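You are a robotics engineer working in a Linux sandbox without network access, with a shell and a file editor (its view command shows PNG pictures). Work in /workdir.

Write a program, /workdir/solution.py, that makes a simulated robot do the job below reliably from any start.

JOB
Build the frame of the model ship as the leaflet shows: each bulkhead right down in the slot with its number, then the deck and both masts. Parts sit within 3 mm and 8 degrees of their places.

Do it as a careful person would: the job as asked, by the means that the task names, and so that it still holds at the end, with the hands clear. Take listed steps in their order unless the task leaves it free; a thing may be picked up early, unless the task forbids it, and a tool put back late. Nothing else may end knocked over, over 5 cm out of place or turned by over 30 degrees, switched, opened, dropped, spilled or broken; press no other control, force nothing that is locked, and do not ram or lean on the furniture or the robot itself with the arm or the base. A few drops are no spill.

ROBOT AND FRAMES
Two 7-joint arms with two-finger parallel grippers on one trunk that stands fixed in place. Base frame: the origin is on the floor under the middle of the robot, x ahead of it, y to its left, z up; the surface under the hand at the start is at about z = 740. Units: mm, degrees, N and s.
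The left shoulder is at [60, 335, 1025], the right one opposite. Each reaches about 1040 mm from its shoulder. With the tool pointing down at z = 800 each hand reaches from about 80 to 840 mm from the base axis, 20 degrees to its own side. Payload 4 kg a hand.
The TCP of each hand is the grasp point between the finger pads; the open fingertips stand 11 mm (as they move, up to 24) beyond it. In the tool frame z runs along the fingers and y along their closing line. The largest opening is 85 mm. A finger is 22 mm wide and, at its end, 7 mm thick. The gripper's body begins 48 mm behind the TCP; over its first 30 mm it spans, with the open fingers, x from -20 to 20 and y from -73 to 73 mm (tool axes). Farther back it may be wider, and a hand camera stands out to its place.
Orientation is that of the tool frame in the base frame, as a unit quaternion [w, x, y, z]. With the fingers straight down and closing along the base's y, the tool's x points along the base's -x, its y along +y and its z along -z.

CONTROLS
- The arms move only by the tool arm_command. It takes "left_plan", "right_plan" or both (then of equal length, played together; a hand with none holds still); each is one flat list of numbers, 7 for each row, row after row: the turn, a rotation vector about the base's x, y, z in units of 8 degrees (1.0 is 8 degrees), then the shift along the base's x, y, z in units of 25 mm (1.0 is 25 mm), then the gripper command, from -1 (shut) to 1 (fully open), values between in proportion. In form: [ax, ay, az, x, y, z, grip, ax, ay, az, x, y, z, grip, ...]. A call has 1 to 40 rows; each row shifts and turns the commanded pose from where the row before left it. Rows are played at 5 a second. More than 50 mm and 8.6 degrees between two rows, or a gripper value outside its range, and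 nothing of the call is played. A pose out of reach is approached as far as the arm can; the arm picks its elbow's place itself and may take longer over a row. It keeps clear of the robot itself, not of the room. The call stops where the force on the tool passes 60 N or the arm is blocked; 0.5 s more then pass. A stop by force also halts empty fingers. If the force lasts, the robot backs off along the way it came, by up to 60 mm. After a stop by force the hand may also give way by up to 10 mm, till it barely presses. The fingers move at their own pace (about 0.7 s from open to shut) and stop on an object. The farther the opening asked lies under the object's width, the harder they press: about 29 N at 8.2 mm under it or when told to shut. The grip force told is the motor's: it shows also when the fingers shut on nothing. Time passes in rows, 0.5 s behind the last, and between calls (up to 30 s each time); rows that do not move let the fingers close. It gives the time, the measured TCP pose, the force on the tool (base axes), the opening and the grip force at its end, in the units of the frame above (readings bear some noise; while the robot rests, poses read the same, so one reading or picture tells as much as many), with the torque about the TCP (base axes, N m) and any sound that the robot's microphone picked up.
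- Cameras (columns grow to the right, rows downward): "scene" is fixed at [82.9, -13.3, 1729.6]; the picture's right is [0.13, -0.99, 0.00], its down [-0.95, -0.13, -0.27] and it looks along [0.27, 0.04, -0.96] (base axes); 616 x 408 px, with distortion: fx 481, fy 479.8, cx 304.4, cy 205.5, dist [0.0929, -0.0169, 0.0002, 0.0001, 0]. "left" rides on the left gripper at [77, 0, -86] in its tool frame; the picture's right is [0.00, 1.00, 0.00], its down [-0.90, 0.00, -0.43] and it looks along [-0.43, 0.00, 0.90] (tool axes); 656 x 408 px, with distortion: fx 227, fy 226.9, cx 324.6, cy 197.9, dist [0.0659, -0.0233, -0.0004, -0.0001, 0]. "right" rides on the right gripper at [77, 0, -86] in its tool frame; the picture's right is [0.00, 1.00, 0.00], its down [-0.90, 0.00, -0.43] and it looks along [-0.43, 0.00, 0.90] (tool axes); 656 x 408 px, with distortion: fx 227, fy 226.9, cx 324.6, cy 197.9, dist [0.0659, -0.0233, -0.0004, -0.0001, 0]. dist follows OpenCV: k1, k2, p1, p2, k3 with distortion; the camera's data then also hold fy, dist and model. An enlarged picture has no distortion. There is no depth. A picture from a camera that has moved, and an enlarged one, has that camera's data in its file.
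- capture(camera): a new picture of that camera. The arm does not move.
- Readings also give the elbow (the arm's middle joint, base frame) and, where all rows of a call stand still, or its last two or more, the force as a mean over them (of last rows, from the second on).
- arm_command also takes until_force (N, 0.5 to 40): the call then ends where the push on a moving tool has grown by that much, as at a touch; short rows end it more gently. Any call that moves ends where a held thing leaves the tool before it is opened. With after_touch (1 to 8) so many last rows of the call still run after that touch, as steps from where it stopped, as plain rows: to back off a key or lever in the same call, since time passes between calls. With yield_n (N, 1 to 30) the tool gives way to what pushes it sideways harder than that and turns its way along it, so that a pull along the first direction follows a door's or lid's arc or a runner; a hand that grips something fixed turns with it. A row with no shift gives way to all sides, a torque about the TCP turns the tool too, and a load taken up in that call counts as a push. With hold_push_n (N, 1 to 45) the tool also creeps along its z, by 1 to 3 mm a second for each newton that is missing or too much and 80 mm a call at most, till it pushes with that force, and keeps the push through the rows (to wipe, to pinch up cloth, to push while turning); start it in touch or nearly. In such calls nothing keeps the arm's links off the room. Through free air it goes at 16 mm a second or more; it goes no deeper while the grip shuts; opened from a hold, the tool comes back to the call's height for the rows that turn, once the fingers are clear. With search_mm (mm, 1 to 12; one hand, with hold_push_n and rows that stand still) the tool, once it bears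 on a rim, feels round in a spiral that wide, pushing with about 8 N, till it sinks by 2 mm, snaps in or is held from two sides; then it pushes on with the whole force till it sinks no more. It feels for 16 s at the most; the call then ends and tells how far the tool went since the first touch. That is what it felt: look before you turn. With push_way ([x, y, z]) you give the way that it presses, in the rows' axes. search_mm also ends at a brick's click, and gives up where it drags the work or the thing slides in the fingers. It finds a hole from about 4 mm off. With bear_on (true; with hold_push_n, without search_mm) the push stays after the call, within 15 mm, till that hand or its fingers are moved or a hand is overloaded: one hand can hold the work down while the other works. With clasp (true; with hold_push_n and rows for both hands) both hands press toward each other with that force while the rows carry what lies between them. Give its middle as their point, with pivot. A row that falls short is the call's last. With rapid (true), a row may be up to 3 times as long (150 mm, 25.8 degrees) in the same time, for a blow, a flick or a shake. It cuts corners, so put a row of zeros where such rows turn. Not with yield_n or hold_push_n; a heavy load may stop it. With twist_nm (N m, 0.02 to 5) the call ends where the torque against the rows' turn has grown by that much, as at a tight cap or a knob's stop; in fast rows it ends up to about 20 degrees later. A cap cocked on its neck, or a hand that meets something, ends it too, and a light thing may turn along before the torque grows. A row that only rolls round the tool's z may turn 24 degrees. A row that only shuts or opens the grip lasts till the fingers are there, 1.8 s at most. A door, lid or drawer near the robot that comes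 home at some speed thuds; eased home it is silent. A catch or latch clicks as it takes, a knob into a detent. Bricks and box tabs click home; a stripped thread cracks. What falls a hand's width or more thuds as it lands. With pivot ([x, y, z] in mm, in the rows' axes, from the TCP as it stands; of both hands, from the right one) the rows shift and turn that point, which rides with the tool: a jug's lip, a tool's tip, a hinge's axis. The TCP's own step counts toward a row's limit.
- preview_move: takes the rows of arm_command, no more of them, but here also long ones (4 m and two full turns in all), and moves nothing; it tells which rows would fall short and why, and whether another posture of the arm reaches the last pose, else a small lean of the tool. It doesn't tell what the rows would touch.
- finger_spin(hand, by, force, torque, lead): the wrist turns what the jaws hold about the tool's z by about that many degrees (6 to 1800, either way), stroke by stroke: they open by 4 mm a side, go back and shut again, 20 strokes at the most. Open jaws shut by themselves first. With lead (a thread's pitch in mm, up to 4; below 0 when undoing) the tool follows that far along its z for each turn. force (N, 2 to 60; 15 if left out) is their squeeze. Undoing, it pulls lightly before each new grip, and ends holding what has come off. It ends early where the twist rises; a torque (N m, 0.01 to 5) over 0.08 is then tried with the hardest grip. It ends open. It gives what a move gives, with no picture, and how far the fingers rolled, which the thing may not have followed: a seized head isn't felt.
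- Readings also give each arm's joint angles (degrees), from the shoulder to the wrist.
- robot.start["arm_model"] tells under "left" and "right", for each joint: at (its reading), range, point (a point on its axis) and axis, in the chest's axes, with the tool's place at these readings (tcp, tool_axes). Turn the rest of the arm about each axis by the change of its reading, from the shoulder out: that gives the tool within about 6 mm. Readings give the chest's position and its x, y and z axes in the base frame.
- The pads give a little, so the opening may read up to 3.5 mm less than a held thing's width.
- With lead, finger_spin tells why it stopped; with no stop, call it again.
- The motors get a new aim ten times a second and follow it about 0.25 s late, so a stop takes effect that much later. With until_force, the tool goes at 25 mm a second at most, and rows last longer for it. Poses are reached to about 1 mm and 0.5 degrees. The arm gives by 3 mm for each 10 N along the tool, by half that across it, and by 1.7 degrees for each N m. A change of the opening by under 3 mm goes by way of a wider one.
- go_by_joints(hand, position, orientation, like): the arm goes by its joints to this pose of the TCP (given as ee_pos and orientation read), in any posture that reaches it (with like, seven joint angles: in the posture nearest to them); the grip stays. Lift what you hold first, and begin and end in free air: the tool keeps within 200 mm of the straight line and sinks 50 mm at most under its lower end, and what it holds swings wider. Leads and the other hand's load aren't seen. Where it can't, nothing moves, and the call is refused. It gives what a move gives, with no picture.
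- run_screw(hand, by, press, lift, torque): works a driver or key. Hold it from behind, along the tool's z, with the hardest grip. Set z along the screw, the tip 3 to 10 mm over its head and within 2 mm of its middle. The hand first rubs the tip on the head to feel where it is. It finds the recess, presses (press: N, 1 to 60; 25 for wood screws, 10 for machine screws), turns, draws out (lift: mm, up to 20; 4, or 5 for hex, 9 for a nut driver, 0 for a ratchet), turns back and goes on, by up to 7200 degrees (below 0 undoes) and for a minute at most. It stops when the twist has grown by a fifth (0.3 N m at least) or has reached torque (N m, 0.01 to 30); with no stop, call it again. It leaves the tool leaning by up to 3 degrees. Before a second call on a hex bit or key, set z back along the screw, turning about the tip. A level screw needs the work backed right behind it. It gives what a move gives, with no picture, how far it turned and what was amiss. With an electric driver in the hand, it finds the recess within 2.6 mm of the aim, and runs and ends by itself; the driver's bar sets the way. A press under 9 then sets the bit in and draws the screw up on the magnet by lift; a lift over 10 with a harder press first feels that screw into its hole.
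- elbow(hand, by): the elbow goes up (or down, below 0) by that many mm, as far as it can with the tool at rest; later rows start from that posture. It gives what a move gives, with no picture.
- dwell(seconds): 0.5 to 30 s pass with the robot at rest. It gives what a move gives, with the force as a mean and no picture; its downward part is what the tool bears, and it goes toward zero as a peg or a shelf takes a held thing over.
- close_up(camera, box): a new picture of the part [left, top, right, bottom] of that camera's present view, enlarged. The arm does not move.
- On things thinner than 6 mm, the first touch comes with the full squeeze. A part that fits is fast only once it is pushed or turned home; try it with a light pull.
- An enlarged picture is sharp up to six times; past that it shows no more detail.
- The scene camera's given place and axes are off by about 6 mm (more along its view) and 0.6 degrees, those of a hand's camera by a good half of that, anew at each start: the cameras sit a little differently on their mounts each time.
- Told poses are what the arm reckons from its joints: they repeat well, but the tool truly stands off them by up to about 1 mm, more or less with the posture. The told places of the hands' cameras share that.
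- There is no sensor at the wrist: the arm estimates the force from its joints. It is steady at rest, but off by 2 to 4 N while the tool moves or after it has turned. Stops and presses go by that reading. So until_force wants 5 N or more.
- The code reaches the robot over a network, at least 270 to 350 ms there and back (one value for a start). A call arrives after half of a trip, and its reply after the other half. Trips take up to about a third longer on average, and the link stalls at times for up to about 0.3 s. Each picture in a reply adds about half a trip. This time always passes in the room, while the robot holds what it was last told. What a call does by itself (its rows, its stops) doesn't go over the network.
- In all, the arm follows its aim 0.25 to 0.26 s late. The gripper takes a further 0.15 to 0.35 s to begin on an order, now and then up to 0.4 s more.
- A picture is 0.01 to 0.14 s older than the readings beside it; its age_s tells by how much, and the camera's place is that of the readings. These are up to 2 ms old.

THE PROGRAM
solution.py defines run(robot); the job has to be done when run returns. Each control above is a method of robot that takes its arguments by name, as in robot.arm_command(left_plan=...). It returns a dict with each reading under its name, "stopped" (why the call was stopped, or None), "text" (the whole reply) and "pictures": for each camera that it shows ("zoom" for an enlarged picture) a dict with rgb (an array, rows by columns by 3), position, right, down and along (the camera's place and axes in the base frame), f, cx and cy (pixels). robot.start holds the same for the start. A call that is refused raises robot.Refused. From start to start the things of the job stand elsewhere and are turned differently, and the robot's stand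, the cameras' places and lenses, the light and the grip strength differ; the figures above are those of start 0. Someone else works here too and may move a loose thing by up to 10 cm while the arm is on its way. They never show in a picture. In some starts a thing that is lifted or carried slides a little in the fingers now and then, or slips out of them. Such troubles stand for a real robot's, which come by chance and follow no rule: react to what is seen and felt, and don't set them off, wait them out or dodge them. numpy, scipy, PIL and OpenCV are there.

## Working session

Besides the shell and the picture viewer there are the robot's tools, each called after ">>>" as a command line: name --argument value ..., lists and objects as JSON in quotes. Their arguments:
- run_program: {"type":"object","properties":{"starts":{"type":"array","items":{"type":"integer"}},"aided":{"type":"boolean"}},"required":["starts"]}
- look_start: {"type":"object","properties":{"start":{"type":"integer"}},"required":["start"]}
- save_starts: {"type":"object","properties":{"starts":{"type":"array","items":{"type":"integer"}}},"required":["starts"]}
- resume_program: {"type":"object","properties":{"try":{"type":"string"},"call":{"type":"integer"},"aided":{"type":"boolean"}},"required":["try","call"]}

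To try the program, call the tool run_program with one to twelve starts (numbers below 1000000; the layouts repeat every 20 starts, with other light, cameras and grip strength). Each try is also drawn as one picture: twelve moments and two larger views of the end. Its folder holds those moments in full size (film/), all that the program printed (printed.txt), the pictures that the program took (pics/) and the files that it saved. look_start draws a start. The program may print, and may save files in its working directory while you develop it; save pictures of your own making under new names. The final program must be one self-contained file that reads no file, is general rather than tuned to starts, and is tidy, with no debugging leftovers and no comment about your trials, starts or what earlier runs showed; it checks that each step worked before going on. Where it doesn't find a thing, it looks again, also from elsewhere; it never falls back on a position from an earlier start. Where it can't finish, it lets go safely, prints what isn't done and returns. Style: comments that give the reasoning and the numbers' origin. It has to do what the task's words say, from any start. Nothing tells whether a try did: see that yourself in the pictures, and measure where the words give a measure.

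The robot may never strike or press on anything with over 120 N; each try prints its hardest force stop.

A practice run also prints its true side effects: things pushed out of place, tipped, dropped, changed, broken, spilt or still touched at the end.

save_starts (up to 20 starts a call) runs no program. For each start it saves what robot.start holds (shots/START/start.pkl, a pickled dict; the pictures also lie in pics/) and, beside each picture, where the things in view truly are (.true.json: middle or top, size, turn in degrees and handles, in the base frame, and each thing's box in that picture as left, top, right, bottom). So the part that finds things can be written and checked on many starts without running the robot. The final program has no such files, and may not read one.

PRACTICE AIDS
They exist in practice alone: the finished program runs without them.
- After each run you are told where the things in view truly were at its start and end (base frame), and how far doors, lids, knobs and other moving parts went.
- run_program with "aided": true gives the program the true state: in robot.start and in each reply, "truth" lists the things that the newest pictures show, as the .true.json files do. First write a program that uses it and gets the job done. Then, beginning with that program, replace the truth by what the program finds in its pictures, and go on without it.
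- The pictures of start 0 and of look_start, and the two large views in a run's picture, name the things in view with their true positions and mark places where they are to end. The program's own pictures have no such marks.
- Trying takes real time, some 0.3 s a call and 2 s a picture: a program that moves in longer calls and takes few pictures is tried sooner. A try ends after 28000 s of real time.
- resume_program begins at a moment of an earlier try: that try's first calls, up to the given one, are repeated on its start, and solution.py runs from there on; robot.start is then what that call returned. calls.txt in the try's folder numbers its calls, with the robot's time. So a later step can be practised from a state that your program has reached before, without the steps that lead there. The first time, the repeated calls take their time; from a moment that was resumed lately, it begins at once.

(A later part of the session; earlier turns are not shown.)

View /workdir/w/m0.png

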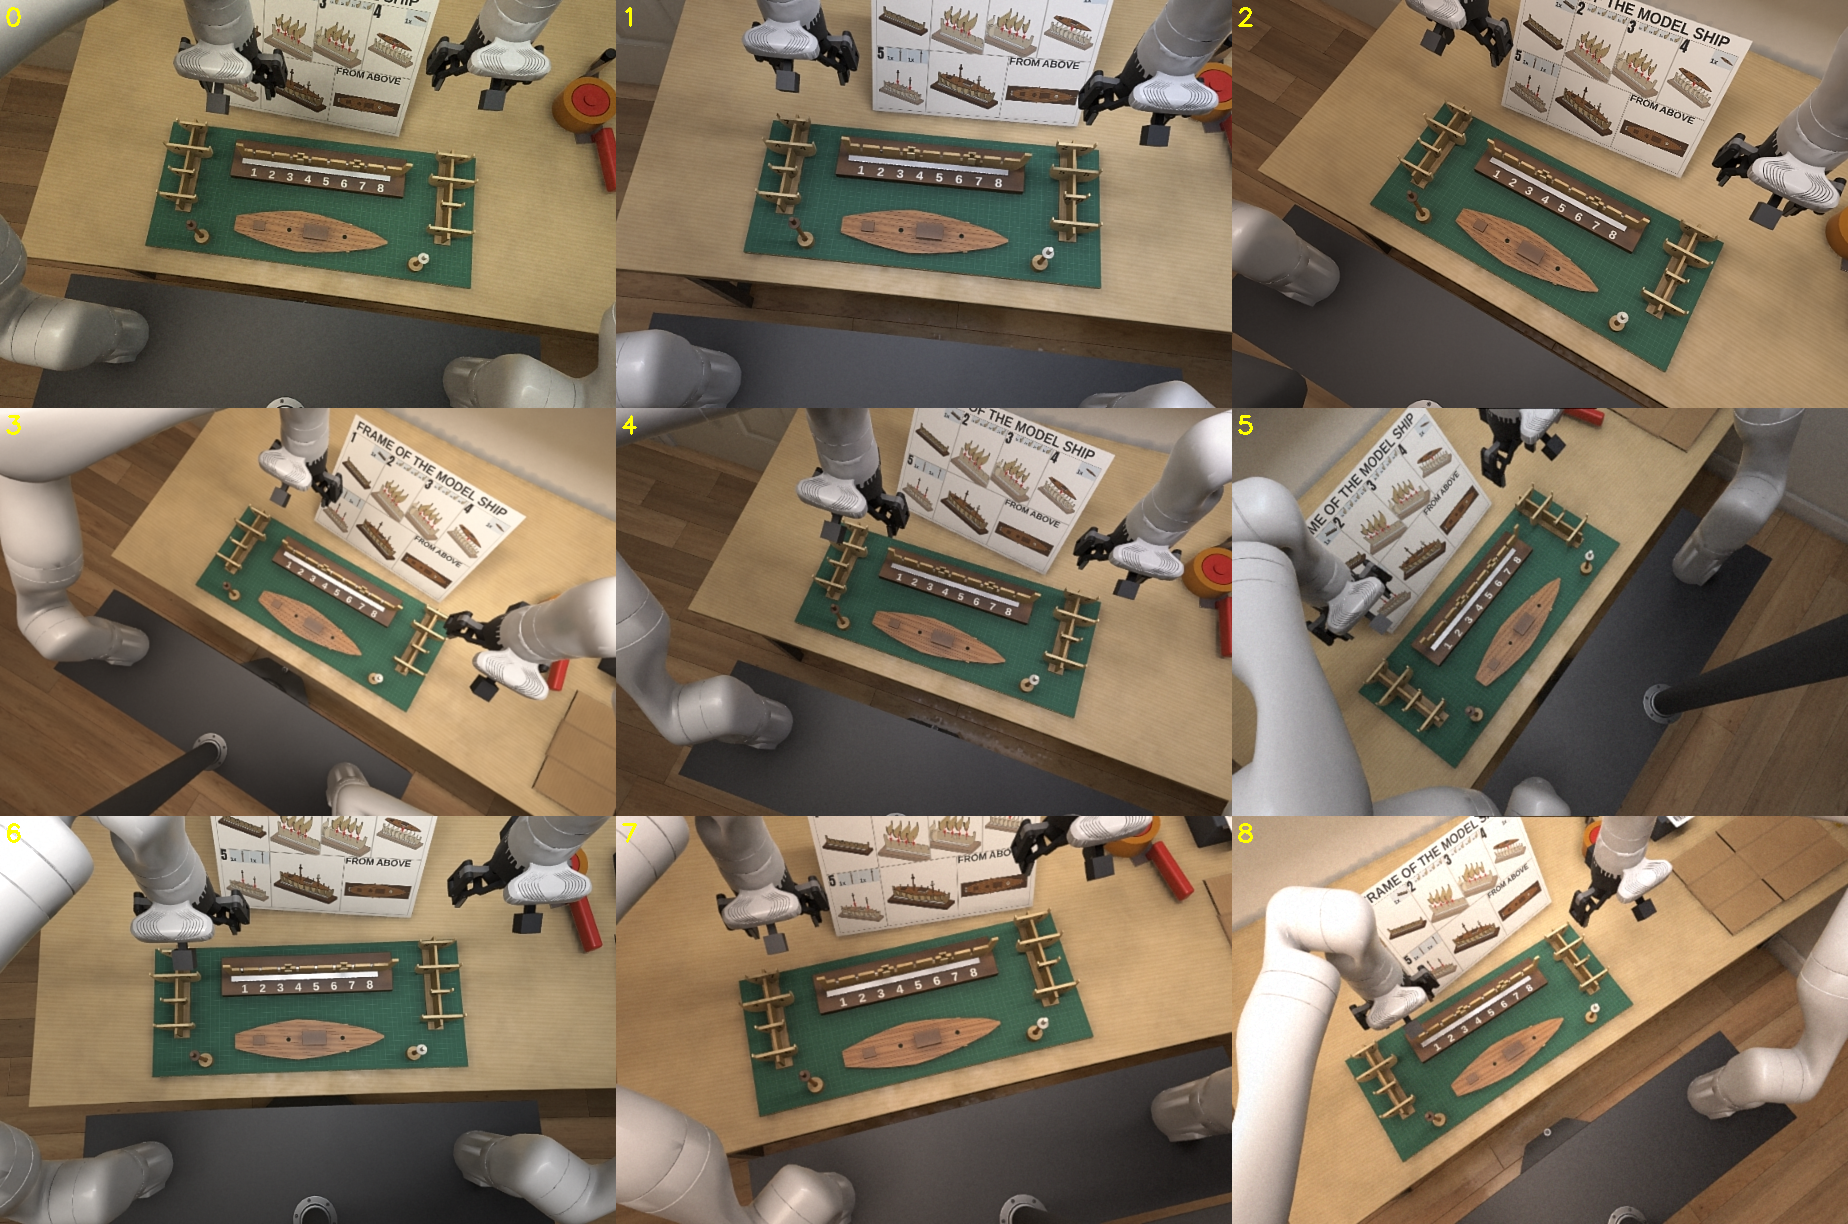

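View /workdir/w/m1.png

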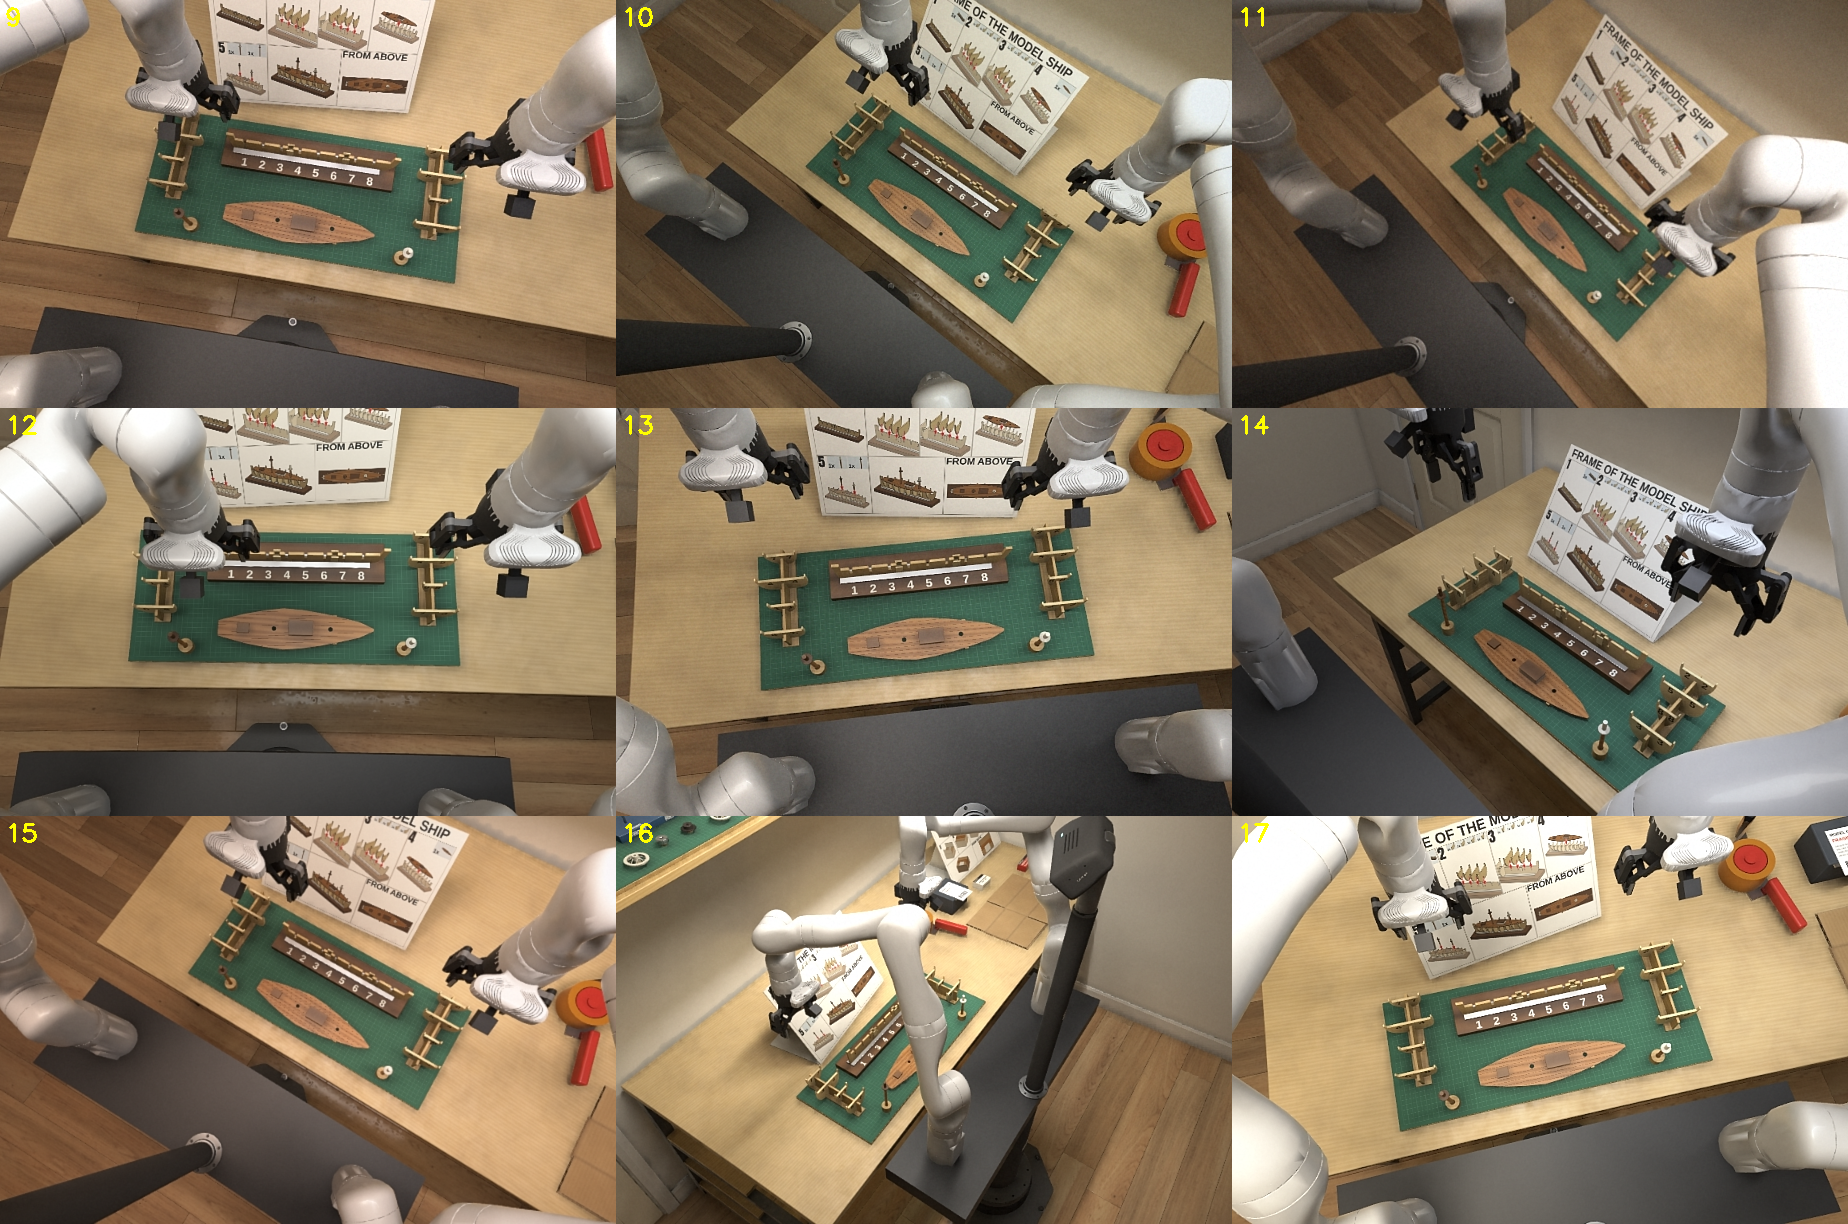

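```bash
cd /workdir; python3 -c "
import json
for i in range(20):
    T={}
    print('--',i)
    for t in json.load(open(f'shots/{i}/pics/000_scene.true.json'))['things']:
        print('  ',t['name'],t['centre'],t['size'],t['yaw'],t['tilt'],t['foot_top_z'],{k:v for k,v in t.items() if k not in('name','centre','size','yaw','tilt','foot_top_z','box')})
" | head -330
```

```text
-- 0
   bulkhead [385.0, 268.0, 796.0] [5.0, 52.0, 53.0] 0.0 0 [770.0, 823.0] {}
   bulkhead [489.0, -268.0, 794.0] [5.0, 72.0, 57.0] 0.0 0 [766.0, 823.0] {}
   bulkhead [333.0, -268.0, 793.0] [5.0, 86.0, 60.0] 0.0 0 [763.0, 823.0] {}
   bulkhead [437.0, 268.0, 792.0] [5.0, 96.0, 61.0] 0.0 0 [762.0, 823.0] {}
   bulkhead [437.0, -268.0, 793.0] [5.0, 90.0, 60.0] 0.0 0 [763.0, 823.0] {}
   bulkhead [333.0, 268.0, 793.0] [5.0, 78.0, 59.0] 0.0 0 [764.0, 823.0] {}
   bulkhead [489.0, 268.0, 794.0] [5.0, 62.0, 57.0] 0.0 0 [766.0, 823.0] {}
   bulkhead [385.0, -268.0, 796.0] [5.0, 44.0, 54.0] 0.0 0 [769.0, 823.0] {}
   deck [303.0, -1.0, 768.0] [313.0, 85.0, 18.0] -90.0 0 [759.0, 777.0] {}
   tall mast [265.0, 215.0, 819.0] [20.0, 20.0, 135.0] -90.0 0 [751.0, 886.0] {}
   short mast [265.0, -215.0, 805.0] [20.0, 20.0, 108.0] -90.0 0 [751.0, 859.0] {}
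   keel [443.0, 0.0, 798.0] [364.0, 84.0, 94.0] -90.0 0 [751.0, 845.0] {}
   ship leaflet [657.0, 39.0, 873.0] [420.0, 193.0, 265.0] -94.0 0 [740.0, 1005.0] {}
   ship project board [375.0, 0.0, 770.0] [660.0, 280.0, 61.0] -90.0 0 [740.0, 801.0] {}
-- 1
   bulkhead [435.0, 268.0, 796.0] [5.0, 52.0, 53.0] 0.0 0 [770.0, 823.0] {}
   bulkhead [539.0, -268.0, 794.0] [5.0, 72.0, 57.0] 0.0 0 [766.0, 823.0] {}
   bulkhead [383.0, -268.0, 793.0] [5.0, 86.0, 60.0] 0.0 0 [763.0, 823.0] {}
   bulkhead [487.0, 268.0, 792.0] [5.0, 96.0, 61.0] 0.0 0 [762.0, 823.0] {}
   bulkhead [487.0, -268.0, 793.0] [5.0, 90.0, 60.0] 0.0 0 [763.0, 823.0] {}
   bulkhead [383.0, 268.0, 793.0] [5.0, 78.0, 59.0] 0.0 0 [764.0, 823.0] {}
   bulkhead [539.0, 268.0, 794.0] [5.0, 62.0, 57.0] 0.0 0 [766.0, 823.0] {}
   bulkhead [435.0, -268.0, 796.0] [5.0, 44.0, 54.0] 0.0 0 [769.0, 823.0] {}
   deck [353.0, -1.0, 768.0] [313.0, 85.0, 18.0] -90.0 0 [759.0, 777.0] {}
   tall mast [315.0, 215.0, 819.0] [20.0, 20.0, 135.0] -90.0 0 [751.0, 886.0] {}
   short mast [315.0, -215.0, 805.0] [20.0, 20.0, 108.0] -90.0 0 [751.0, 859.0] {}
   keel [493.0, 0.0, 798.0] [364.0, 84.0, 94.0] -90.0 0 [751.0, 845.0] {}
   ship project board [425.0, 0.0, 770.0] [660.0, 280.0, 61.0] -90.0 0 [740.0, 801.0] {}
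   ship leaflet [711.0, -77.0, 873.0] [420.0, 193.0, 265.0] -89.0 0 [740.0, 1005.0] {}
   red tape gun [669.0, -556.0, 769.0] [307.0, 125.0, 58.0] 10.0 0 [740.0, 798.0] {'handles': [[580.0, -589.0, 769.0]]}
-- 2
   bulkhead [385.0, 268.0, 796.0] [5.0, 52.0, 53.0] 0.0 0 [770.0, 823.0] {}
   bulkhead [489.0, -268.0, 794.0] [5.0, 72.0, 57.0] 0.0 0 [766.0, 823.0] {}
   bulkhead [333.0, -268.0, 793.0] [5.0, 86.0, 60.0] 0.0 0 [763.0, 823.0] {}
   bulkhead [437.0, 268.0, 792.0] [5.0, 96.0, 61.0] 0.0 0 [762.0, 823.0] {}
   bulkhead [437.0, -268.0, 793.0] [5.0, 90.0, 60.0] 0.0 0 [763.0, 823.0] {}
   bulkhead [333.0, 268.0, 793.0] [5.0, 78.0, 59.0] 0.0 0 [764.0, 823.0] {}
   bulkhead [489.0, 268.0, 794.0] [5.0, 62.0, 57.0] 0.0 0 [766.0, 823.0] {}
   bulkhead [385.0, -268.0, 796.0] [5.0, 44.0, 54.0] 0.0 0 [769.0, 823.0] {}
   deck [303.0, -1.0, 768.0] [313.0, 85.0, 18.0] -90.0 0 [759.0, 777.0] {}
   tall mast [265.0, 215.0, 819.0] [20.0, 20.0, 135.0] -90.0 0 [751.0, 886.0] {}
   short mast [265.0, -215.0, 805.0] [20.0, 20.0, 108.0] -90.0 0 [751.0, 859.0] {}
   ship leaflet [684.0, 19.0, 873.0] [420.0, 193.0, 265.0] -86.0 0 [740.0, 1005.0] {}
   keel [443.0, 0.0, 798.0] [364.0, 84.0, 94.0] -90.0 0 [751.0, 845.0] {}
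   ship project board [375.0, 0.0, 770.0] [660.0, 280.0, 61.0] -90.0 0 [740.0, 801.0] {}
   red tape gun [619.0, -556.0, 769.0] [307.0, 125.0, 58.0] 10.0 0 [740.0, 798.0] {'handles': [[530.0, -589.0, 769.0]]}
-- 3
   bulkhead [435.0, 218.0, 796.0] [5.0, 52.0, 53.0] 0.0 0 [770.0, 823.0] {}
   bulkhead [539.0, -318.0, 794.0] [5.0, 72.0, 57.0] 0.0 0 [766.0, 823.0] {}
   bulkhead [383.0, -318.0, 793.0] [5.0, 86.0, 60.0] 0.0 0 [763.0, 823.0] {}
   bulkhead [487.0, 218.0, 792.0] [5.0, 96.0, 61.0] 0.0 0 [762.0, 823.0] {}
   bulkhead [487.0, -318.0, 793.0] [5.0, 90.0, 60.0] 0.0 0 [763.0, 823.0] {}
   bulkhead [383.0, 218.0, 793.0] [5.0, 78.0, 59.0] 0.0 0 [764.0, 823.0] {}
   bulkhead [539.0, 218.0, 794.0] [5.0, 62.0, 57.0] 0.0 0 [766.0, 823.0] {}
   bulkhead [435.0, -318.0, 796.0] [5.0, 44.0, 54.0] 0.0 0 [769.0, 823.0] {}
   deck [353.0, -51.0, 768.0] [313.0, 85.0, 18.0] -90.0 0 [759.0, 777.0] {}
   tall mast [315.0, 165.0, 819.0] [20.0, 20.0, 135.0] -90.0 0 [751.0, 886.0] {}
   short mast [315.0, -265.0, 805.0] [20.0, 20.0, 108.0] -90.0 0 [751.0, 859.0] {}
   keel [493.0, -50.0, 798.0] [364.0, 84.0, 94.0] -90.0 0 [751.0, 845.0] {}
   ship leaflet [701.0, -119.0, 873.0] [420.0, 193.0, 265.0] -95.0 0 [740.0, 1005.0] {}
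   ship project board [425.0, -50.0, 770.0] [660.0, 280.0, 61.0] -90.0 0 [740.0, 801.0] {}
-- 4
   bulkhead [435.0, 318.0, 796.0] [5.0, 52.0, 53.0] 0.0 0 [770.0, 823.0] {}
   bulkhead [539.0, -218.0, 794.0] [5.0, 72.0, 57.0] 0.0 0 [766.0, 823.0] {}
   bulkhead [383.0, -218.0, 793.0] [5.0, 86.0, 60.0] 0.0 0 [763.0, 823.0] {}
   bulkhead [487.0, 318.0, 792.0] [5.0, 96.0, 61.0] 0.0 0 [762.0, 823.0] {}
   bulkhead [487.0, -218.0, 793.0] [5.0, 90.0, 60.0] 0.0 0 [763.0, 823.0] {}
   bulkhead [383.0, 318.0, 793.0] [5.0, 78.0, 59.0] 0.0 0 [764.0, 823.0] {}
   bulkhead [539.0, 318.0, 794.0] [5.0, 62.0, 57.0] 0.0 0 [766.0, 823.0] {}
   bulkhead [435.0, -218.0, 796.0] [5.0, 44.0, 54.0] 0.0 0 [769.0, 823.0] {}
   deck [353.0, 49.0, 768.0] [313.0, 85.0, 18.0] -90.0 0 [759.0, 777.0] {}
   tall mast [315.0, 265.0, 819.0] [20.0, 20.0, 135.0] -90.0 0 [751.0, 886.0] {}
   short mast [315.0, -165.0, 805.0] [20.0, 20.0, 108.0] -90.0 0 [751.0, 859.0] {}
   keel [493.0, 50.0, 798.0] [364.0, 84.0, 94.0] -90.0 0 [751.0, 845.0] {}
   ship project board [425.0, 50.0, 770.0] [660.0, 280.0, 61.0] -90.0 0 [740.0, 801.0] {}
   ship leaflet [723.0, 49.0, 873.0] [420.0, 193.0, 265.0] -100.0 0 [740.0, 1005.0] {}
   red tape gun [669.0, -506.0, 769.0] [307.0, 125.0, 58.0] 10.0 0 [740.0, 798.0] {'handles': [[580.0, -539.0, 769.0]]}
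-- 5
   bulkhead [385.0, 318.0, 796.0] [5.0, 52.0, 53.0] 0.0 0 [770.0, 823.0] {}
   bulkhead [489.0, -218.0, 794.0] [5.0, 72.0, 57.0] 0.0 0 [766.0, 823.0] {}
   bulkhead [333.0, -218.0, 793.0] [5.0, 86.0, 60.0] 0.0 0 [763.0, 823.0] {}
   bulkhead [437.0, 318.0, 792.0] [5.0, 96.0, 61.0] 0.0 0 [762.0, 823.0] {}
   bulkhead [437.0, -218.0, 793.0] [5.0, 90.0, 60.0] 0.0 0 [763.0, 823.0] {}
   bulkhead [333.0, 318.0, 793.0] [5.0, 78.0, 59.0] 0.0 0 [764.0, 823.0] {}
   bulkhead [489.0, 318.0, 794.0] [5.0, 62.0, 57.0] 0.0 0 [766.0, 823.0] {}
   bulkhead [385.0, -218.0, 796.0] [5.0, 44.0, 54.0] 0.0 0 [769.0, 823.0] {}
   deck [303.0, 49.0, 768.0] [313.0, 85.0, 18.0] -90.0 0 [759.0, 777.0] {}
   tall mast [265.0, 265.0, 819.0] [20.0, 20.0, 135.0] -90.0 0 [751.0, 886.0] {}
   short mast [265.0, -165.0, 805.0] [20.0, 20.0, 108.0] -90.0 0 [751.0, 859.0] {}
   keel [443.0, 50.0, 798.0] [364.0, 84.0, 94.0] -90.0 0 [751.0, 845.0] {}
   ship leaflet [655.0, 32.0, 873.0] [420.0, 193.0, 265.0] -87.0 0 [740.0, 1005.0] {}
   ship project board [375.0, 50.0, 770.0] [660.0, 280.0, 61.0] -90.0 0 [740.0, 801.0] {}
-- 6
   bulkhead [385.0, 268.0, 796.0] [5.0, 52.0, 53.0] 0.0 0 [770.0, 823.0] {}
   bulkhead [489.0, -268.0, 794.0] [5.0, 72.0, 57.0] 0.0 0 [766.0, 823.0] {}
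   bulkhead [333.0, -268.0, 793.0] [5.0, 86.0, 60.0] 0.0 0 [763.0, 823.0] {}
   bulkhead [437.0, 268.0, 792.0] [5.0, 96.0, 61.0] 0.0 0 [762.0, 823.0] {}
   bulkhead [437.0, -268.0, 793.0] [5.0, 90.0, 60.0] 0.0 0 [763.0, 823.0] {}
   bulkhead [333.0, 268.0, 793.0] [5.0, 78.0, 59.0] 0.0 0 [764.0, 823.0] {}
   bulkhead [489.0, 268.0, 794.0] [5.0, 62.0, 57.0] 0.0 0 [766.0, 823.0] {}
   bulkhead [385.0, -268.0, 796.0] [5.0, 44.0, 54.0] 0.0 0 [769.0, 823.0] {}
   deck [303.0, -1.0, 768.0] [313.0, 85.0, 18.0] -90.0 0 [759.0, 777.0] {}
   tall mast [265.0, 215.0, 819.0] [20.0, 20.0, 135.0] -90.0 0 [751.0, 886.0] {}
   short mast [265.0, -215.0, 805.0] [20.0, 20.0, 108.0] -90.0 0 [751.0, 859.0] {}
   keel [443.0, 0.0, 798.0] [364.0, 84.0, 94.0] -90.0 0 [751.0, 845.0] {}
   ship project board [375.0, 0.0, 770.0] [660.0, 280.0, 61.0] -90.0 0 [740.0, 801.0] {}
   ship leaflet [687.0, -36.0, 873.0] [420.0, 193.0, 265.0] -96.0 0 [740.0, 1005.0] {}
   red tape gun [619.0, -556.0, 769.0] [307.0, 125.0, 58.0] 10.0 0 [740.0, 798.0] {'handles': [[530.0, -589.0, 769.0]]}
-- 7
   bulkhead [385.0, 368.0, 796.0] [5.0, 52.0, 53.0] 0.0 0 [770.0, 823.0] {}
   bulkhead [489.0, -168.0, 794.0] [5.0, 72.0, 57.0] 0.0 0 [766.0, 823.0] {}
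   bulkhead [333.0, -168.0, 793.0] [5.0, 86.0, 60.0] 0.0 0 [763.0, 823.0] {}
   bulkhead [437.0, 368.0, 792.0] [5.0, 96.0, 61.0] 0.0 0 [762.0, 823.0] {}
   bulkhead [437.0, -168.0, 793.0] [5.0, 90.0, 60.0] 0.0 0 [763.0, 823.0] {}
   bulkhead [333.0, 368.0, 793.0] [5.0, 78.0, 59.0] 0.0 0 [764.0, 823.0] {}
   bulkhead [489.0, 368.0, 794.0] [5.0, 62.0, 57.0] 0.0 0 [766.0, 823.0] {}
   bulkhead [385.0, -168.0, 796.0] [5.0, 44.0, 54.0] 0.0 0 [769.0, 823.0] {}
   deck [303.0, 99.0, 768.0] [313.0, 85.0, 18.0] -90.0 0 [759.0, 777.0] {}
   tall mast [265.0, 315.0, 819.0] [20.0, 20.0, 135.0] -90.0 0 [751.0, 886.0] {}
   short mast [265.0, -115.0, 805.0] [20.0, 20.0, 108.0] -90.0 0 [751.0, 859.0] {}
   keel [443.0, 100.0, 798.0] [364.0, 84.0, 94.0] -90.0 0 [751.0, 845.0] {}
   ship project board [375.0, 100.0, 770.0] [660.0, 280.0, 61.0] -90.0 0 [740.0, 801.0] {}
   ship leaflet [650.0, 4.0, 873.0] [420.0, 193.0, 265.0] -94.0 0 [740.0, 1005.0] {}
-- 8
   bulkhead [485.0, 268.0, 796.0] [5.0, 52.0, 53.0] 0.0 0 [770.0, 823.0] {}
   bulkhead [589.0, -268.0, 794.0] [5.0, 72.0, 57.0] 0.0 0 [766.0, 823.0] {}
   bulkhead [433.0, -268.0, 793.0] [5.0, 86.0, 60.0] 0.0 0 [763.0, 823.0] {}
   bulkhead [537.0, 268.0, 792.0] [5.0, 96.0, 61.0] 0.0 0 [762.0, 823.0] {}
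   bulkhead [537.0, -268.0, 793.0] [5.0, 90.0, 60.0] 0.0 0 [763.0, 823.0] {}
   bulkhead [433.0, 268.0, 793.0] [5.0, 78.0, 59.0] 0.0 0 [764.0, 823.0] {}
   bulkhead [589.0, 268.0, 794.0] [5.0, 62.0, 57.0] 0.0 0 [766.0, 823.0] {}
   bulkhead [485.0, -268.0, 796.0] [5.0, 44.0, 54.0] 0.0 0 [769.0, 823.0] {}
   deck [403.0, -1.0, 768.0] [313.0, 85.0, 18.0] -90.0 0 [759.0, 777.0] {}
   tall mast [365.0, 215.0, 819.0] [20.0, 20.0, 135.0] -90.0 0 [751.0, 886.0] {}
   short mast [365.0, -215.0, 805.0] [20.0, 20.0, 108.0] -90.0 0 [751.0, 859.0] {}
   keel [543.0, 0.0, 798.0] [364.0, 84.0, 94.0] -90.0 0 [751.0, 845.0] {}
   ship project board [475.0, 0.0, 770.0] [660.0, 280.0, 61.0] -90.0 0 [740.0, 801.0] {}
   ship leaflet [762.0, -110.0, 873.0] [420.0, 193.0, 265.0] -82.0 0 [740.0, 1005.0] {}
-- 9
   bulkhead [485.0, 268.0, 796.0] [5.0, 52.0, 53.0] 0.0 0 [770.0, 823.0] {}
   bulkhead [589.0, -268.0, 794.0] [5.0, 72.0, 57.0] 0.0 0 [766.0, 823.0] {}
   bulkhead [433.0, -268.0, 793.0] [5.0, 86.0, 60.0] 0.0 0 [763.0, 823.0] {}
   bulkhead [537.0, 268.0, 792.0] [5.0, 96.0, 61.0] 0.0 0 [762.0, 823.0] {}
   bulkhead [537.0, -268.0, 793.0] [5.0, 90.0, 60.0] 0.0 0 [763.0, 823.0] {}
   bulkhead [433.0, 268.0, 793.0] [5.0, 78.0, 59.0] 0.0 0 [764.0, 823.0] {}
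   bulkhead [589.0, 268.0, 794.0] [5.0, 62.0, 57.0] 0.0 0 [766.0, 823.0] {}
   bulkhead [485.0, -268.0, 796.0] [5.0, 44.0, 54.0] 0.0 0 [769.0, 823.0] {}
   deck [403.0, -1.0, 768.0] [313.0, 85.0, 18.0] -90.0 0 [759.0, 777.0] {}
   tall mast [365.0, 215.0, 819.0] [20.0, 20.0, 135.0] -90.0 0 [751.0, 886.0] {}
   short mast [365.0, -215.0, 805.0] [20.0, 20.0, 108.0] -90.0 0 [751.0, 859.0] {}
   keel [543.0, 0.0, 798.0] [364.0, 84.0, 94.0] -90.0 0 [751.0, 845.0] {}
   ship project board [475.0, 0.0, 770.0] [660.0, 280.0, 61.0] -90.0 0 [740.0, 801.0] {}
   ship leaflet [771.0, 20.0, 873.0] [420.0, 193.0, 265.0] -85.0 0 [740.0, 1005.0] {}
-- 10
   bulkhead [435.0, 218.0, 796.0] [5.0, 52.0, 53.0] 0.0 0 [770.0, 823.0] {}
   bulkhead [539.0, -318.0, 794.0] [5.0, 72.0, 57.0] 0.0 0 [766.0, 823.0] {}
   bulkhead [383.0, -318.0, 793.0] [5.0, 86.0, 60.0] 0.0 0 [763.0, 823.0] {}
   bulkhead [487.0, 218.0, 792.0] [5.0, 96.0, 61.0] 0.0 0 [762.0, 823.0] {}
   bulkhead [487.0, -318.0, 793.0] [5.0, 90.0, 60.0] 0.0 0 [763.0, 823.0] {}
   bulkhead [383.0, 218.0, 793.0] [5.0, 78.0, 59.0] 0.0 0 [764.0, 823.0] {}
   bulkhead [539.0, 218.0, 794.0] [5.0, 62.0, 57.0] 0.0 0 [766.0, 823.0] {}
   bulkhead [435.0, -318.0, 796.0] [5.0, 44.0, 54.0] 0.0 0 [769.0, 823.0] {}
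   deck [353.0, -51.0, 768.0] [313.0, 85.0, 18.0] -90.0 0 [759.0, 777.0] {}
   tall mast [315.0, 165.0, 819.0] [20.0, 20.0, 135.0] -90.0 0 [751.0, 886.0] {}
   short mast [315.0, -265.0, 805.0] [20.0, 20.0, 108.0] -90.0 0 [751.0, 859.0] {}
   keel [493.0, -50.0, 798.0] [364.0, 84.0, 94.0] -90.0 0 [751.0, 845.0] {}
   ship project board [425.0, -50.0, 770.0] [660.0, 280.0, 61.0] -90.0 0 [740.0, 801.0] {}
   ship leaflet [717.0, 21.0, 873.0] [420.0, 193.0, 265.0] -94.0 0 [740.0, 1005.0] {}
   red tape gun [669.0, -606.0, 769.0] [307.0, 125.0, 58.0] 10.0 0 [740.0, 798.0] {'handles': [[580.0, -639.0, 769.0]]}
-- 11
   bulkhead [485.0, 268.0, 796.0] [5.0, 52.0, 53.0] 0.0 0 [770.0, 823.0] {}
   bulkhead [589.0, -268.0, 794.0] [5.0, 72.0, 57.0] 0.0 0 [766.0, 823.0] {}
   bulkhead [433.0, -268.0, 793.0] [5.0, 86.0, 60.0] 0.0 0 [763.0, 823.0] {}
   bulkhead [537.0, 268.0, 792.0] [5.0, 96.0, 61.0] 0.0 0 [762.0, 823.0] {}
   bulkhead [537.0, -268.0, 793.0] [5.0, 90.0, 60.0] 0.0 0 [763.0, 823.0] {}
   bulkhead [433.0, 268.0, 793.0] [5.0, 78.0, 59.0] 0.0 0 [764.0, 823.0] {}
   bulkhead [589.0, 268.0, 794.0] [5.0, 62.0, 57.0] 0.0 0 [766.0, 823.0] {}
   bulkhead [485.0, -268.0, 796.0] [5.0, 44.0, 54.0] 0.0 0 [769.0, 823.0] {}
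   deck [403.0, -1.0, 768.0] [313.0, 85.0, 18.0] -90.0 0 [759.0, 777.0] {}
   tall mast [365.0, 215.0, 819.0] [20.0, 20.0, 135.0] -90.0 0 [751.0, 886.0] {}
   short mast [365.0, -215.0, 805.0] [20.0, 20.0, 108.0] -90.0 0 [751.0, 859.0] {}
   keel [543.0, 0.0, 798.0] [364.0, 84.0, 94.0] -90.0 0 [751.0, 845.0] {}
   ship project board [475.0, 0.0, 770.0] [660.0, 280.0, 61.0] -90.0 0 [740.0, 801.0] {}
   ship leaflet [764.0, 51.0, 873.0] [420.0, 193.0, 265.0] -97.0 0 [740.0, 1005.0] {}
-- 12
   bulkhead [485.0, 218.0, 796.0] [5.0, 52.0, 53.0] 0.0 0 [770.0, 823.0] {}
   bulkhead [589.0, -318.0, 794.0] [5.0, 72.0, 57.0] 0.0 0 [766.0, 823.0] {}
   bulkhead [433.0, -318.0, 793.0] [5.0, 86.0, 60.0] 0.0 0 [763.0, 823.0] {}
   bulkhead [537.0, 218.0, 792.0] [5.0, 96.0, 61.0] 0.0 0 [762.0, 823.0] {}
   bulkhead [537.0, -318.0, 793.0] [5.0, 90.0, 60.0] 0.0 0 [763.0, 823.0] {}
   bulkhead [433.0, 218.0, 793.0] [5.0, 78.0, 59.0] 0.0 0 [764.0, 823.0] {}
   bulkhead [589.0, 218.0, 794.0] [5.0, 62.0, 57.0] 0.0 0 [766.0, 823.0] {}
   bulkhead [485.0, -318.0, 796.0] [5.0, 44.0, 54.0] 0.0 0 [769.0, 823.0] {}
   deck [403.0, -51.0, 768.0] [313.0, 85.0, 18.0] -90.0 0 [759.0, 777.0] {}
   tall mast [365.0, 165.0, 819.0] [20.0, 20.0, 135.0] -90.0 0 [751.0, 886.0] {}
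   short mast [365.0, -265.0, 805.0] [20.0, 20.0, 108.0] -90.0 0 [751.0, 859.0] {}
   keel [543.0, -50.0, 798.0] [364.0, 84.0, 94.0] -90.0 0 [751.0, 845.0] {}
   ship project board [475.0, -50.0, 770.0] [660.0, 280.0, 61.0] -90.0 0 [740.0, 801.0] {}
   ship leaflet [777.0, -32.0, 873.0] [420.0, 193.0, 265.0] -87.0 0 [740.0, 1005.0] {}
-- 13
   bulkhead [385.0, 318.0, 796.0] [5.0, 52.0, 53.0] 0.0 0 [770.0, 823.0] {}
   bulkhead [489.0, -218.0, 794.0] [5.0, 72.0, 57.0] 0.0 0 [766.0, 823.0] {}
   bulkhead [333.0, -218.0, 793.0] [5.0, 86.0, 60.0] 0.0 0 [763.0, 823.0] {}
   bulkhead [437.0, 318.0, 792.0] [5.0, 96.0, 61.0] 0.0 0 [762.0, 823.0] {}
   bulkhead [437.0, -218.0, 793.0] [5.0, 90.0, 60.0] 0.0 0 [763.0, 823.0] {}
   bulkhead [333.0, 318.0, 793.0] [5.0, 78.0, 59.0] 0.0 0 [764.0, 823.0] {}
   bulkhead [489.0, 318.0, 794.0] [5.0, 62.0, 57.0] 0.0 0 [766.0, 823.0] {}
   bulkhead [385.0, -218.0, 796.0] [5.0, 44.0, 54.0] 0.0 0 [769.0, 823.0] {}
   deck [303.0, 49.0, 768.0] [313.0, 85.0, 18.0] -90.0 0 [759.0, 777.0] {}
   tall mast [265.0, 265.0, 819.0] [20.0, 20.0, 135.0] -90.0 0 [751.0, 886.0] {}
   short mast [265.0, -165.0, 805.0] [20.0, 20.0, 108.0] -90.0 0 [751.0, 859.0] {}
   keel [443.0, 50.0, 798.0] [364.0, 84.0, 94.0] -90.0 0 [751.0, 845.0] {}
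   ship leaflet [670.0, 23.0, 873.0] [420.0, 193.0, 265.0] -97.0 0 [740.0, 1005.0] {}
   ship project board [375.0, 50.0, 770.0] [660.0, 280.0, 61.0] -90.0 0 [740.0, 801.0] {}
-- 14
   bulkhead [485.0, 268.0, 796.0] [5.0, 52.0, 53.0] 0.0 0 [770.0, 823.0] {}
   bulkhead [589.0, -268.0, 794.0] [5.0, 72.0, 57.0] 0.0 0 [766.0, 823.0] {}
   bulkhead [433.0, -268.0, 793.0] [5.0, 86.0, 60.0] 0.0 0 [763.0, 823.0] {}
   bulkhead [537.0, 268.0, 792.0] [5.0, 96.0, 61.0] 0.0 0 [762.0, 823.0] {}
   bulkhead [537.0, -268.0, 793.0] [5.0, 90.0, 60.0] 0.0 0 [763.0, 823.0] {}
   bulkhead [433.0, 268.0, 793.0] [5.0, 78.0, 59.0] 0.0 0 [764.0, 823.0] {}
   bulkhead [589.0, 268.0, 794.0] [5.0, 62.0, 57.0] 0.0 0 [766.0, 823.0] {}
   bulkhead [485.0, -268.0, 796.0] [5.0, 44.0, 54.0] 0.0 0 [769.0, 823.0] {}
   deck [403.0, -1.0, 768.0] [313.0, 85.0, 18.0] -90.0 0 [759.0, 777.0] {}
   tall mast [365.0, 215.0, 819.0] [20.0, 20.0, 135.0] -90.0 0 [751.0, 886.0] {}
   short mast [365.0, -215.0, 805.0] [20.0, 20.0, 108.0] -90.0 0 [751.0, 859.0] {}
   keel [543.0, 0.0, 798.0] [364.0, 84.0, 94.0] -90.0 0 [751.0, 845.0] {}
   ship project board [475.0, 0.0, 770.0] [660.0, 280.0, 61.0] -90.0 0 [740.0, 801.0] {}
-- 15
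   bulkhead [435.0, 218.0, 796.0] [5.0, 52.0, 53.0] 0.0 0 [770.0, 823.0] {}
   bulkhead [539.0, -318.0, 794.0] [5.0, 72.0, 57.0] 0.0 0 [766.0, 823.0] {}
   bulkhead [383.0, -318.0, 793.0] [5.0, 86.0, 60.0] 0.0 0 [763.0, 823.0] {}
   bulkhead [487.0, 218.0, 792.0] [5.0, 96.0, 61.0] 0.0 0 [762.0, 823.0] {}
   bulkhead [487.0, -318.0, 793.0] [5.0, 90.0, 60.0] 0.0 0 [763.0, 823.0] {}
   bulkhead [383.0, 218.0, 793.0] [5.0, 78.0, 59.0] 0.0 0 [764.0, 823.0] {}
   bulkhead [539.0, 218.0, 794.0] [5.0, 62.0, 57.0] 0.0 0 [766.0, 823.0] {}
   bulkhead [435.0, -318.0, 796.0] [5.0, 44.0, 54.0] 0.0 0 [769.0, 823.0] {}
   deck [353.0, -51.0, 768.0] [313.0, 85.0, 18.0] -90.0 0 [759.0, 777.0] {}
   tall mast [315.0, 165.0, 819.0] [20.0, 20.0, 135.0] -90.0 0 [751.0, 886.0] {}
   short mast [315.0, -265.0, 805.0] [20.0, 20.0, 108.0] -90.0 0 [751.0, 859.0] {}
   keel [493.0, -50.0, 798.0] [364.0, 84.0, 94.0] -90.0 0 [751.0, 845.0] {}
   ship leaflet [706.0, 52.0, 873.0] [420.0, 193.0, 265.0] -86.0 0 [740.0, 1005.0] {}
   ship project board [425.0, -50.0, 770.0] [660.0, 280.0, 61.0] -90.0 0 [740.0, 801.0] {}
-- 16
   bulkhead [385.0, 368.0, 796.0] [5.0, 52.0, 53.0] 0.0 0 [770.0, 823.0] {}
   bulkhead [489.0, -168.0, 794.0] [5.0, 72.0, 57.0] 0.0 0 [766.0, 823.0] {}
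   bulkhead [333.0, -168.0, 793.0] [5.0, 86.0, 60.0] 0.0 0 [763.0, 823.0] {}
   bulkhead [437.0, 368.0, 792.0] [5.0, 96.0, 61.0] 0.0 0 [762.0, 823.0] {}
   bulkhead [437.0, -168.0, 793.0] [5.0, 90.0, 60.0] 0.0 0 [763.0, 823.0] {}
   bulkhead [333.0, 368.0, 793.0] [5.0, 78.0, 59.0] 0.0 0 [764.0, 823.0] {}
   bulkhead [489.0, 368.0, 794.0] [5.0, 62.0, 57.0] 0.0 0 [766.0, 823.0] {}
   bulkhead [385.0, -168.0, 796.0] [5.0, 44.0, 54.0] 0.0 0 [769.0, 823.0] {}
   deck [303.0, 99.0, 768.0] [313.0, 85.0, 18.0] -90.0 0 [759.0, 777.0] {}
   tall mast [265.0, 315.0, 819.0] [20.0, 20.0, 135.0] -90.0 0 [751.0, 886.0] {}
   short mast [265.0, -115.0, 805.0] [20.0, 20.0, 108.0] -90.0 0 [751.0, 859.0] {}
   ship leaflet [659.0, 102.0, 873.0] [420.0, 193.0, 265.0] -82.0 0 [740.0, 1005.0] {}
   keel [443.0, 100.0, 798.0] [364.0, 84.0, 94.0] -90.0 0 [751.0, 845.0] {}
   ship project board [375.0, 100.0, 770.0] [660.0, 280.0, 61.0] -90.0 0 [740.0, 801.0] {}
-- 17
   bulkhead [385.0, 268.0, 796.0] [5.0, 52.0, 53.0] 0.0 0 [770.0, 823.0] {}
   bulkhead [489.0, -268.0, 794.0] [5.0, 72.0, 57.0] 0.0 0 [766.0, 823.0] {}
   bulkhead [333.0, -268.0, 793.0] [5.0, 86.0, 60.0] 0.0 0 [763.0, 823.0] {}
   bulkhead [437.0, 268.0, 792.0] [5.0, 96.0, 61.0] 0.0 0 [762.0, 823.0] {}
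   bulkhead [437.0, -268.0, 793.0] [5.0, 90.0, 60.0] 0.0 0 [763.0, 823.0] {}
   bulkhead [333.0, 268.0, 793.0] [5.0, 78.0, 59.0] 0.0 0 [764.0, 823.0] {}
   bulkhead [489.0, 268.0, 794.0] [5.0, 62.0, 57.0] 0.0 0 [766.0, 823.0] {}
   bulkhead [385.0, -268.0, 796.0] [5.0, 44.0, 54.0] 0.0 0 [769.0, 823.0] {}
   deck [303.0, -1.0, 768.0] [313.0, 85.0, 18.0] -90.0 0 [759.0, 777.0] {}
   tall mast [265.0, 215.0, 819.0] [20.0, 20.0, 135.0] -90.0 0 [751.0, 886.0] {}
   short mast [265.0, -215.0, 805.0] [20.0, 20.0, 108.0] -90.0 0 [751.0, 859.0] {}
   ship leaflet [679.0, 30.0, 873.0] [420.0, 193.0, 265.0] -81.0 0 [740.0, 1005.0] {}
   keel [443.0, 0.0, 798.0] [364.0, 84.0, 94.0] -90.0 0 [751.0, 845.0] {}
   ship project board [375.0, 0.0, 770.0] [660.0, 280.0, 61.0] -90.0 0 [740.0, 801.0] {}
-- 18
   bulkhead [385.0, 318.0, 796.0] [5.0, 52.0, 53.0] 0.0 0 [770.0, 823.0] {}
   bulkhead [489.0, -218.0, 794.0] [5.0, 72.0, 57.0] 0.0 0 [766.0, 823.0] {}
   bulkhead [333.0, -218.0, 793.0] [5.0, 86.0, 60.0] 0.0 0 [763.0, 823.0] {}
   bulkhead [437.0, 318.0, 792.0] [5.0, 96.0, 61.0] 0.0 0 [762.0, 823.0] {}
   bulkhead [437.0, -218.0, 793.0] [5.0, 90.0, 60.0] 0.0 0 [763.0, 823.0] {}
   bulkhead [333.0, 318.0, 793.0] [5.0, 78.0, 59.0] 0.0 0 [764.0, 823.0] {}
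   bulkhead [489.0, 318.0, 794.0] [5.0, 62.0, 57.0] 0.0 0 [766.0, 823.0] {}
   bulkhead [385.0, -218.0, 796.0] [5.0, 44.0, 54.0] 0.0 0 [769.0, 823.0] {}
   deck [303.0, 49.0, 768.0] [313.0, 85.0, 18.0] -90.0 0 [759.0, 777.0] {}
   tall mast [265.0, 265.0, 819.0] [20.0, 20.0, 135.0] -90.0 0 [751.0, 886.0] {}
   short mast [265.0, -165.0, 805.0] [20.0, 20.0, 108.0] -90.0 0 [751.0, 859.0] {}
   keel [443.0, 50.0, 798.0] [364.0, 84.0, 94.0] -90.0 0 [751.0, 845.0] {}
   ship project board [375.0, 50.0, 770.0] [660.0, 280.0, 61.0] -90.0 0 [740.0, 801.0] {}
   ship leaflet [670.0, 56.0, 873.0] [420.0, 193.0, 265.0] -98.0 0 [740.0, 1005.0] {}
-- 19
   bulkhead [385.0, 268.0, 796.0] [5.0, 52.0, 53.0] 0.0 0 [770.0, 823.0] {}
   bulkhead [489.0, -268.0, 794.0] [5.0, 72.0, 57.0] 0.0 0 [766.0, 823.0] {}
   bulkhead [333.0, -268.0, 793.0] [5.0, 86.0, 60.0] 0.0 0 [763.0, 823.0] {}
   bulkhead [437.0, 268.0, 792.0] [5.0, 96.0, 61.0] 0.0 0 [762.0, 823.0] {}
   bulkhead [437.0, -268.0, 793.0] [5.0, 90.0, 60.0] 0.0 0 [763.0, 823.0] {}
   bulkhead [333.0, 268.0, 793.0] [5.0, 78.0, 59.0] 0.0 0 [764.0, 823.0] {}
   bulkhead [489.0, 268.0, 794.0] [5.0, 62.0, 57.0] 0.0 0 [766.0, 823.0] {}
   bulkhead [385.0, -268.0, 796.0] [5.0, 44.0, 54.0] 0.0 0 [769.0, 823.0] {}
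   deck [303.0, -1.0, 768.0] [313.0, 85.0, 18.0] -90.0 0 [759.0, 777.0] {}
   tall mast [265.0, 215.0, 819.0] [20.0, 20.0, 135.0] -90.0 0 [751.0, 886.0] {}
   short mast [265.0, -215.0, 805.0] [20.0, 20.0, 108.0] -90.0 0 [751.0, 859.0] {}
   ship leaflet [644.0, 87.0, 873.0] [420.0, 193.0, 265.0] -91.0 0 [740.0, 1005.0] {}
   keel [443.0, 0.0, 798.0] [364.0, 84.0, 94.0] -90.0 0 [751.0, 845.0] {}
   ship project board [375.0, 0.0, 770.0] [660.0, 280.0, 61.0] -90.0 0 [740.0, 801.0] {}
```

```bash
cd /workdir; cat > w/base.py <<'EOF'
import numpy as np, cv2, pickle
from scipy.spatial.transform import Rotation as Rot
def quat_R(q): return Rot.from_quat([q[1],q[2],q[3],q[0]]).as_matrix()
DOWN=np.diag([-1.,1,-1])
def Rz(a): return Rot.from_euler('z',a,degrees=True).as_matrix()
def Ry(a): return Rot.from_euler('y',a,degrees=True).as_matrix()
def Rx(a): return Rot.from_euler('x',a,degrees=True).as_matrix()
class B:
    def __init__(s,robot):
        s.r=robot; s.st=robot.start; s.g={h:s.st[h+'_grip_width']/42.5-1 for h in('left','right')}
        s.g={h:float(np.clip(v,-1,1)) for h,v in s.g.items()}
        s.n=0
    def pose(s,h): return np.array(s.st[h+'_ee_pos']),quat_R(s.st[h+'_orientation'])
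    def rows(s,h,p,R,step=40,n=None):
        p0,R0=s.pose(h)
        R=R0 if R is None else R
        rv=np.degrees(Rot.from_matrix(R@R0.T).as_rotvec()); d=np.array(p)-p0
        n=n or int(max(1,np.ceil(np.linalg.norm(d)/step),np.ceil(np.linalg.norm(rv)/8)))
        return [list(rv/n/8)+list(d/n/25)+[s.g[h]]]*n
    def go(s,h,p,R=None,g=None,step=40,**kw):
        if g is not None: s.g[h]=g/42.5-1
        rows=s.rows(h,p,R,step)
        s.st=s.r.arm_command(**{h+'_plan':[float(v) for r in rows for v in r]},**kw)
        print(h,np.round(p,1),'->',s.st[h+'_ee_pos'],s.st[h+'_joint angles'],s.st[h+'_wrist_force'],s.st[h+'_grip_width'],s.st['stopped'])
        return s.st
    def grip(s,h,g):
        s.g[h]=g/42.5-1
        s.st=s.r.arm_command(**{h+'_plan':[0,0,0,0,0,0,s.g[h]]*2})
        print(h,'grip',g,s.st[h+'_ee_pos'],s.st[h+'_wrist_force'],s.st[h+'_grip_width'],s.st[h+'_grip_force'],s.st['stopped'])
    def save(s,name,p):
        p=dict(p); p['state']={k:v for k,v in s.st.items() if k not in('pictures','arm_model')}
        pickle.dump(p,open(name+'.pkl','wb')); cv2.imwrite(name+'.png',p['rgb'][:,:,::-1])
    def cap(s,c,name):
        p=s.r.capture(camera=c)['pictures'][c]; s.save(name,p); return p
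    def zoom(s,c,box,name):
        o=s.r.close_up(camera=c,box=[int(v) for v in box]); p=o['pictures']['zoom']; s.save(name,p); return p
def proj(p,X):
    X=np.atleast_2d(X)-p['position']; z=X@p['along']; x=X@p['right']/z; y=X@p['down']/z
    d=p.get('dist')
    if d is not None:
        r2=x*x+y*y; k=1+d[0]*r2+d[1]*r2*r2; x,y=x*k+2*d[2]*x*y+d[3]*(r2+2*x*x),y*k+d[2]*(r2+2*y*y)+2*d[3]*x*y
    return np.c_[p['f']*x+p['cx'],p.get('fy',p['f'])*y+p['cy']]
EOF
cat w/base.py > solution.py; cat >> solution.py <<'EOF'
def run(robot):
    b=B(robot)
    o=b.go('left',[450,480,1050]); print(o['text']); print(o.keys(), o['pictures'].keys())
    b.go('right',[450,-480,1050])
    p=b.cap('scene','s_all')
    T=robot.start['truth']
    print(T)
    def zb(name,c,half):
        u=proj(p,np.array(c,float))[0]
        z=b.zoom('scene',[max(0,u[0]-half*1.5),max(0,u[1]-half),min(616,u[0]+half*1.5),min(408,u[1]+half)],name)
        print({k:(v if k!='rgb' else v.shape) for k,v in z.items()})
    zb('z_leaf',[723,49,873],85)
    zb('z_leafa',[750,150,920],40)
    zb('z_leafb',[730,-50,920],40)
    zb('z_leafc',[690,150,800],40)
    zb('z_leafd',[660,-50,800],40)
    zb('z_keel',[493,50,798],60)
    zb('z_deck',[353,50,768],55)
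    zb('z_rl',[460,318,790],50)
    zb('z_rr',[460,-218,790],50)
EOF
```

```text
(no output)
```

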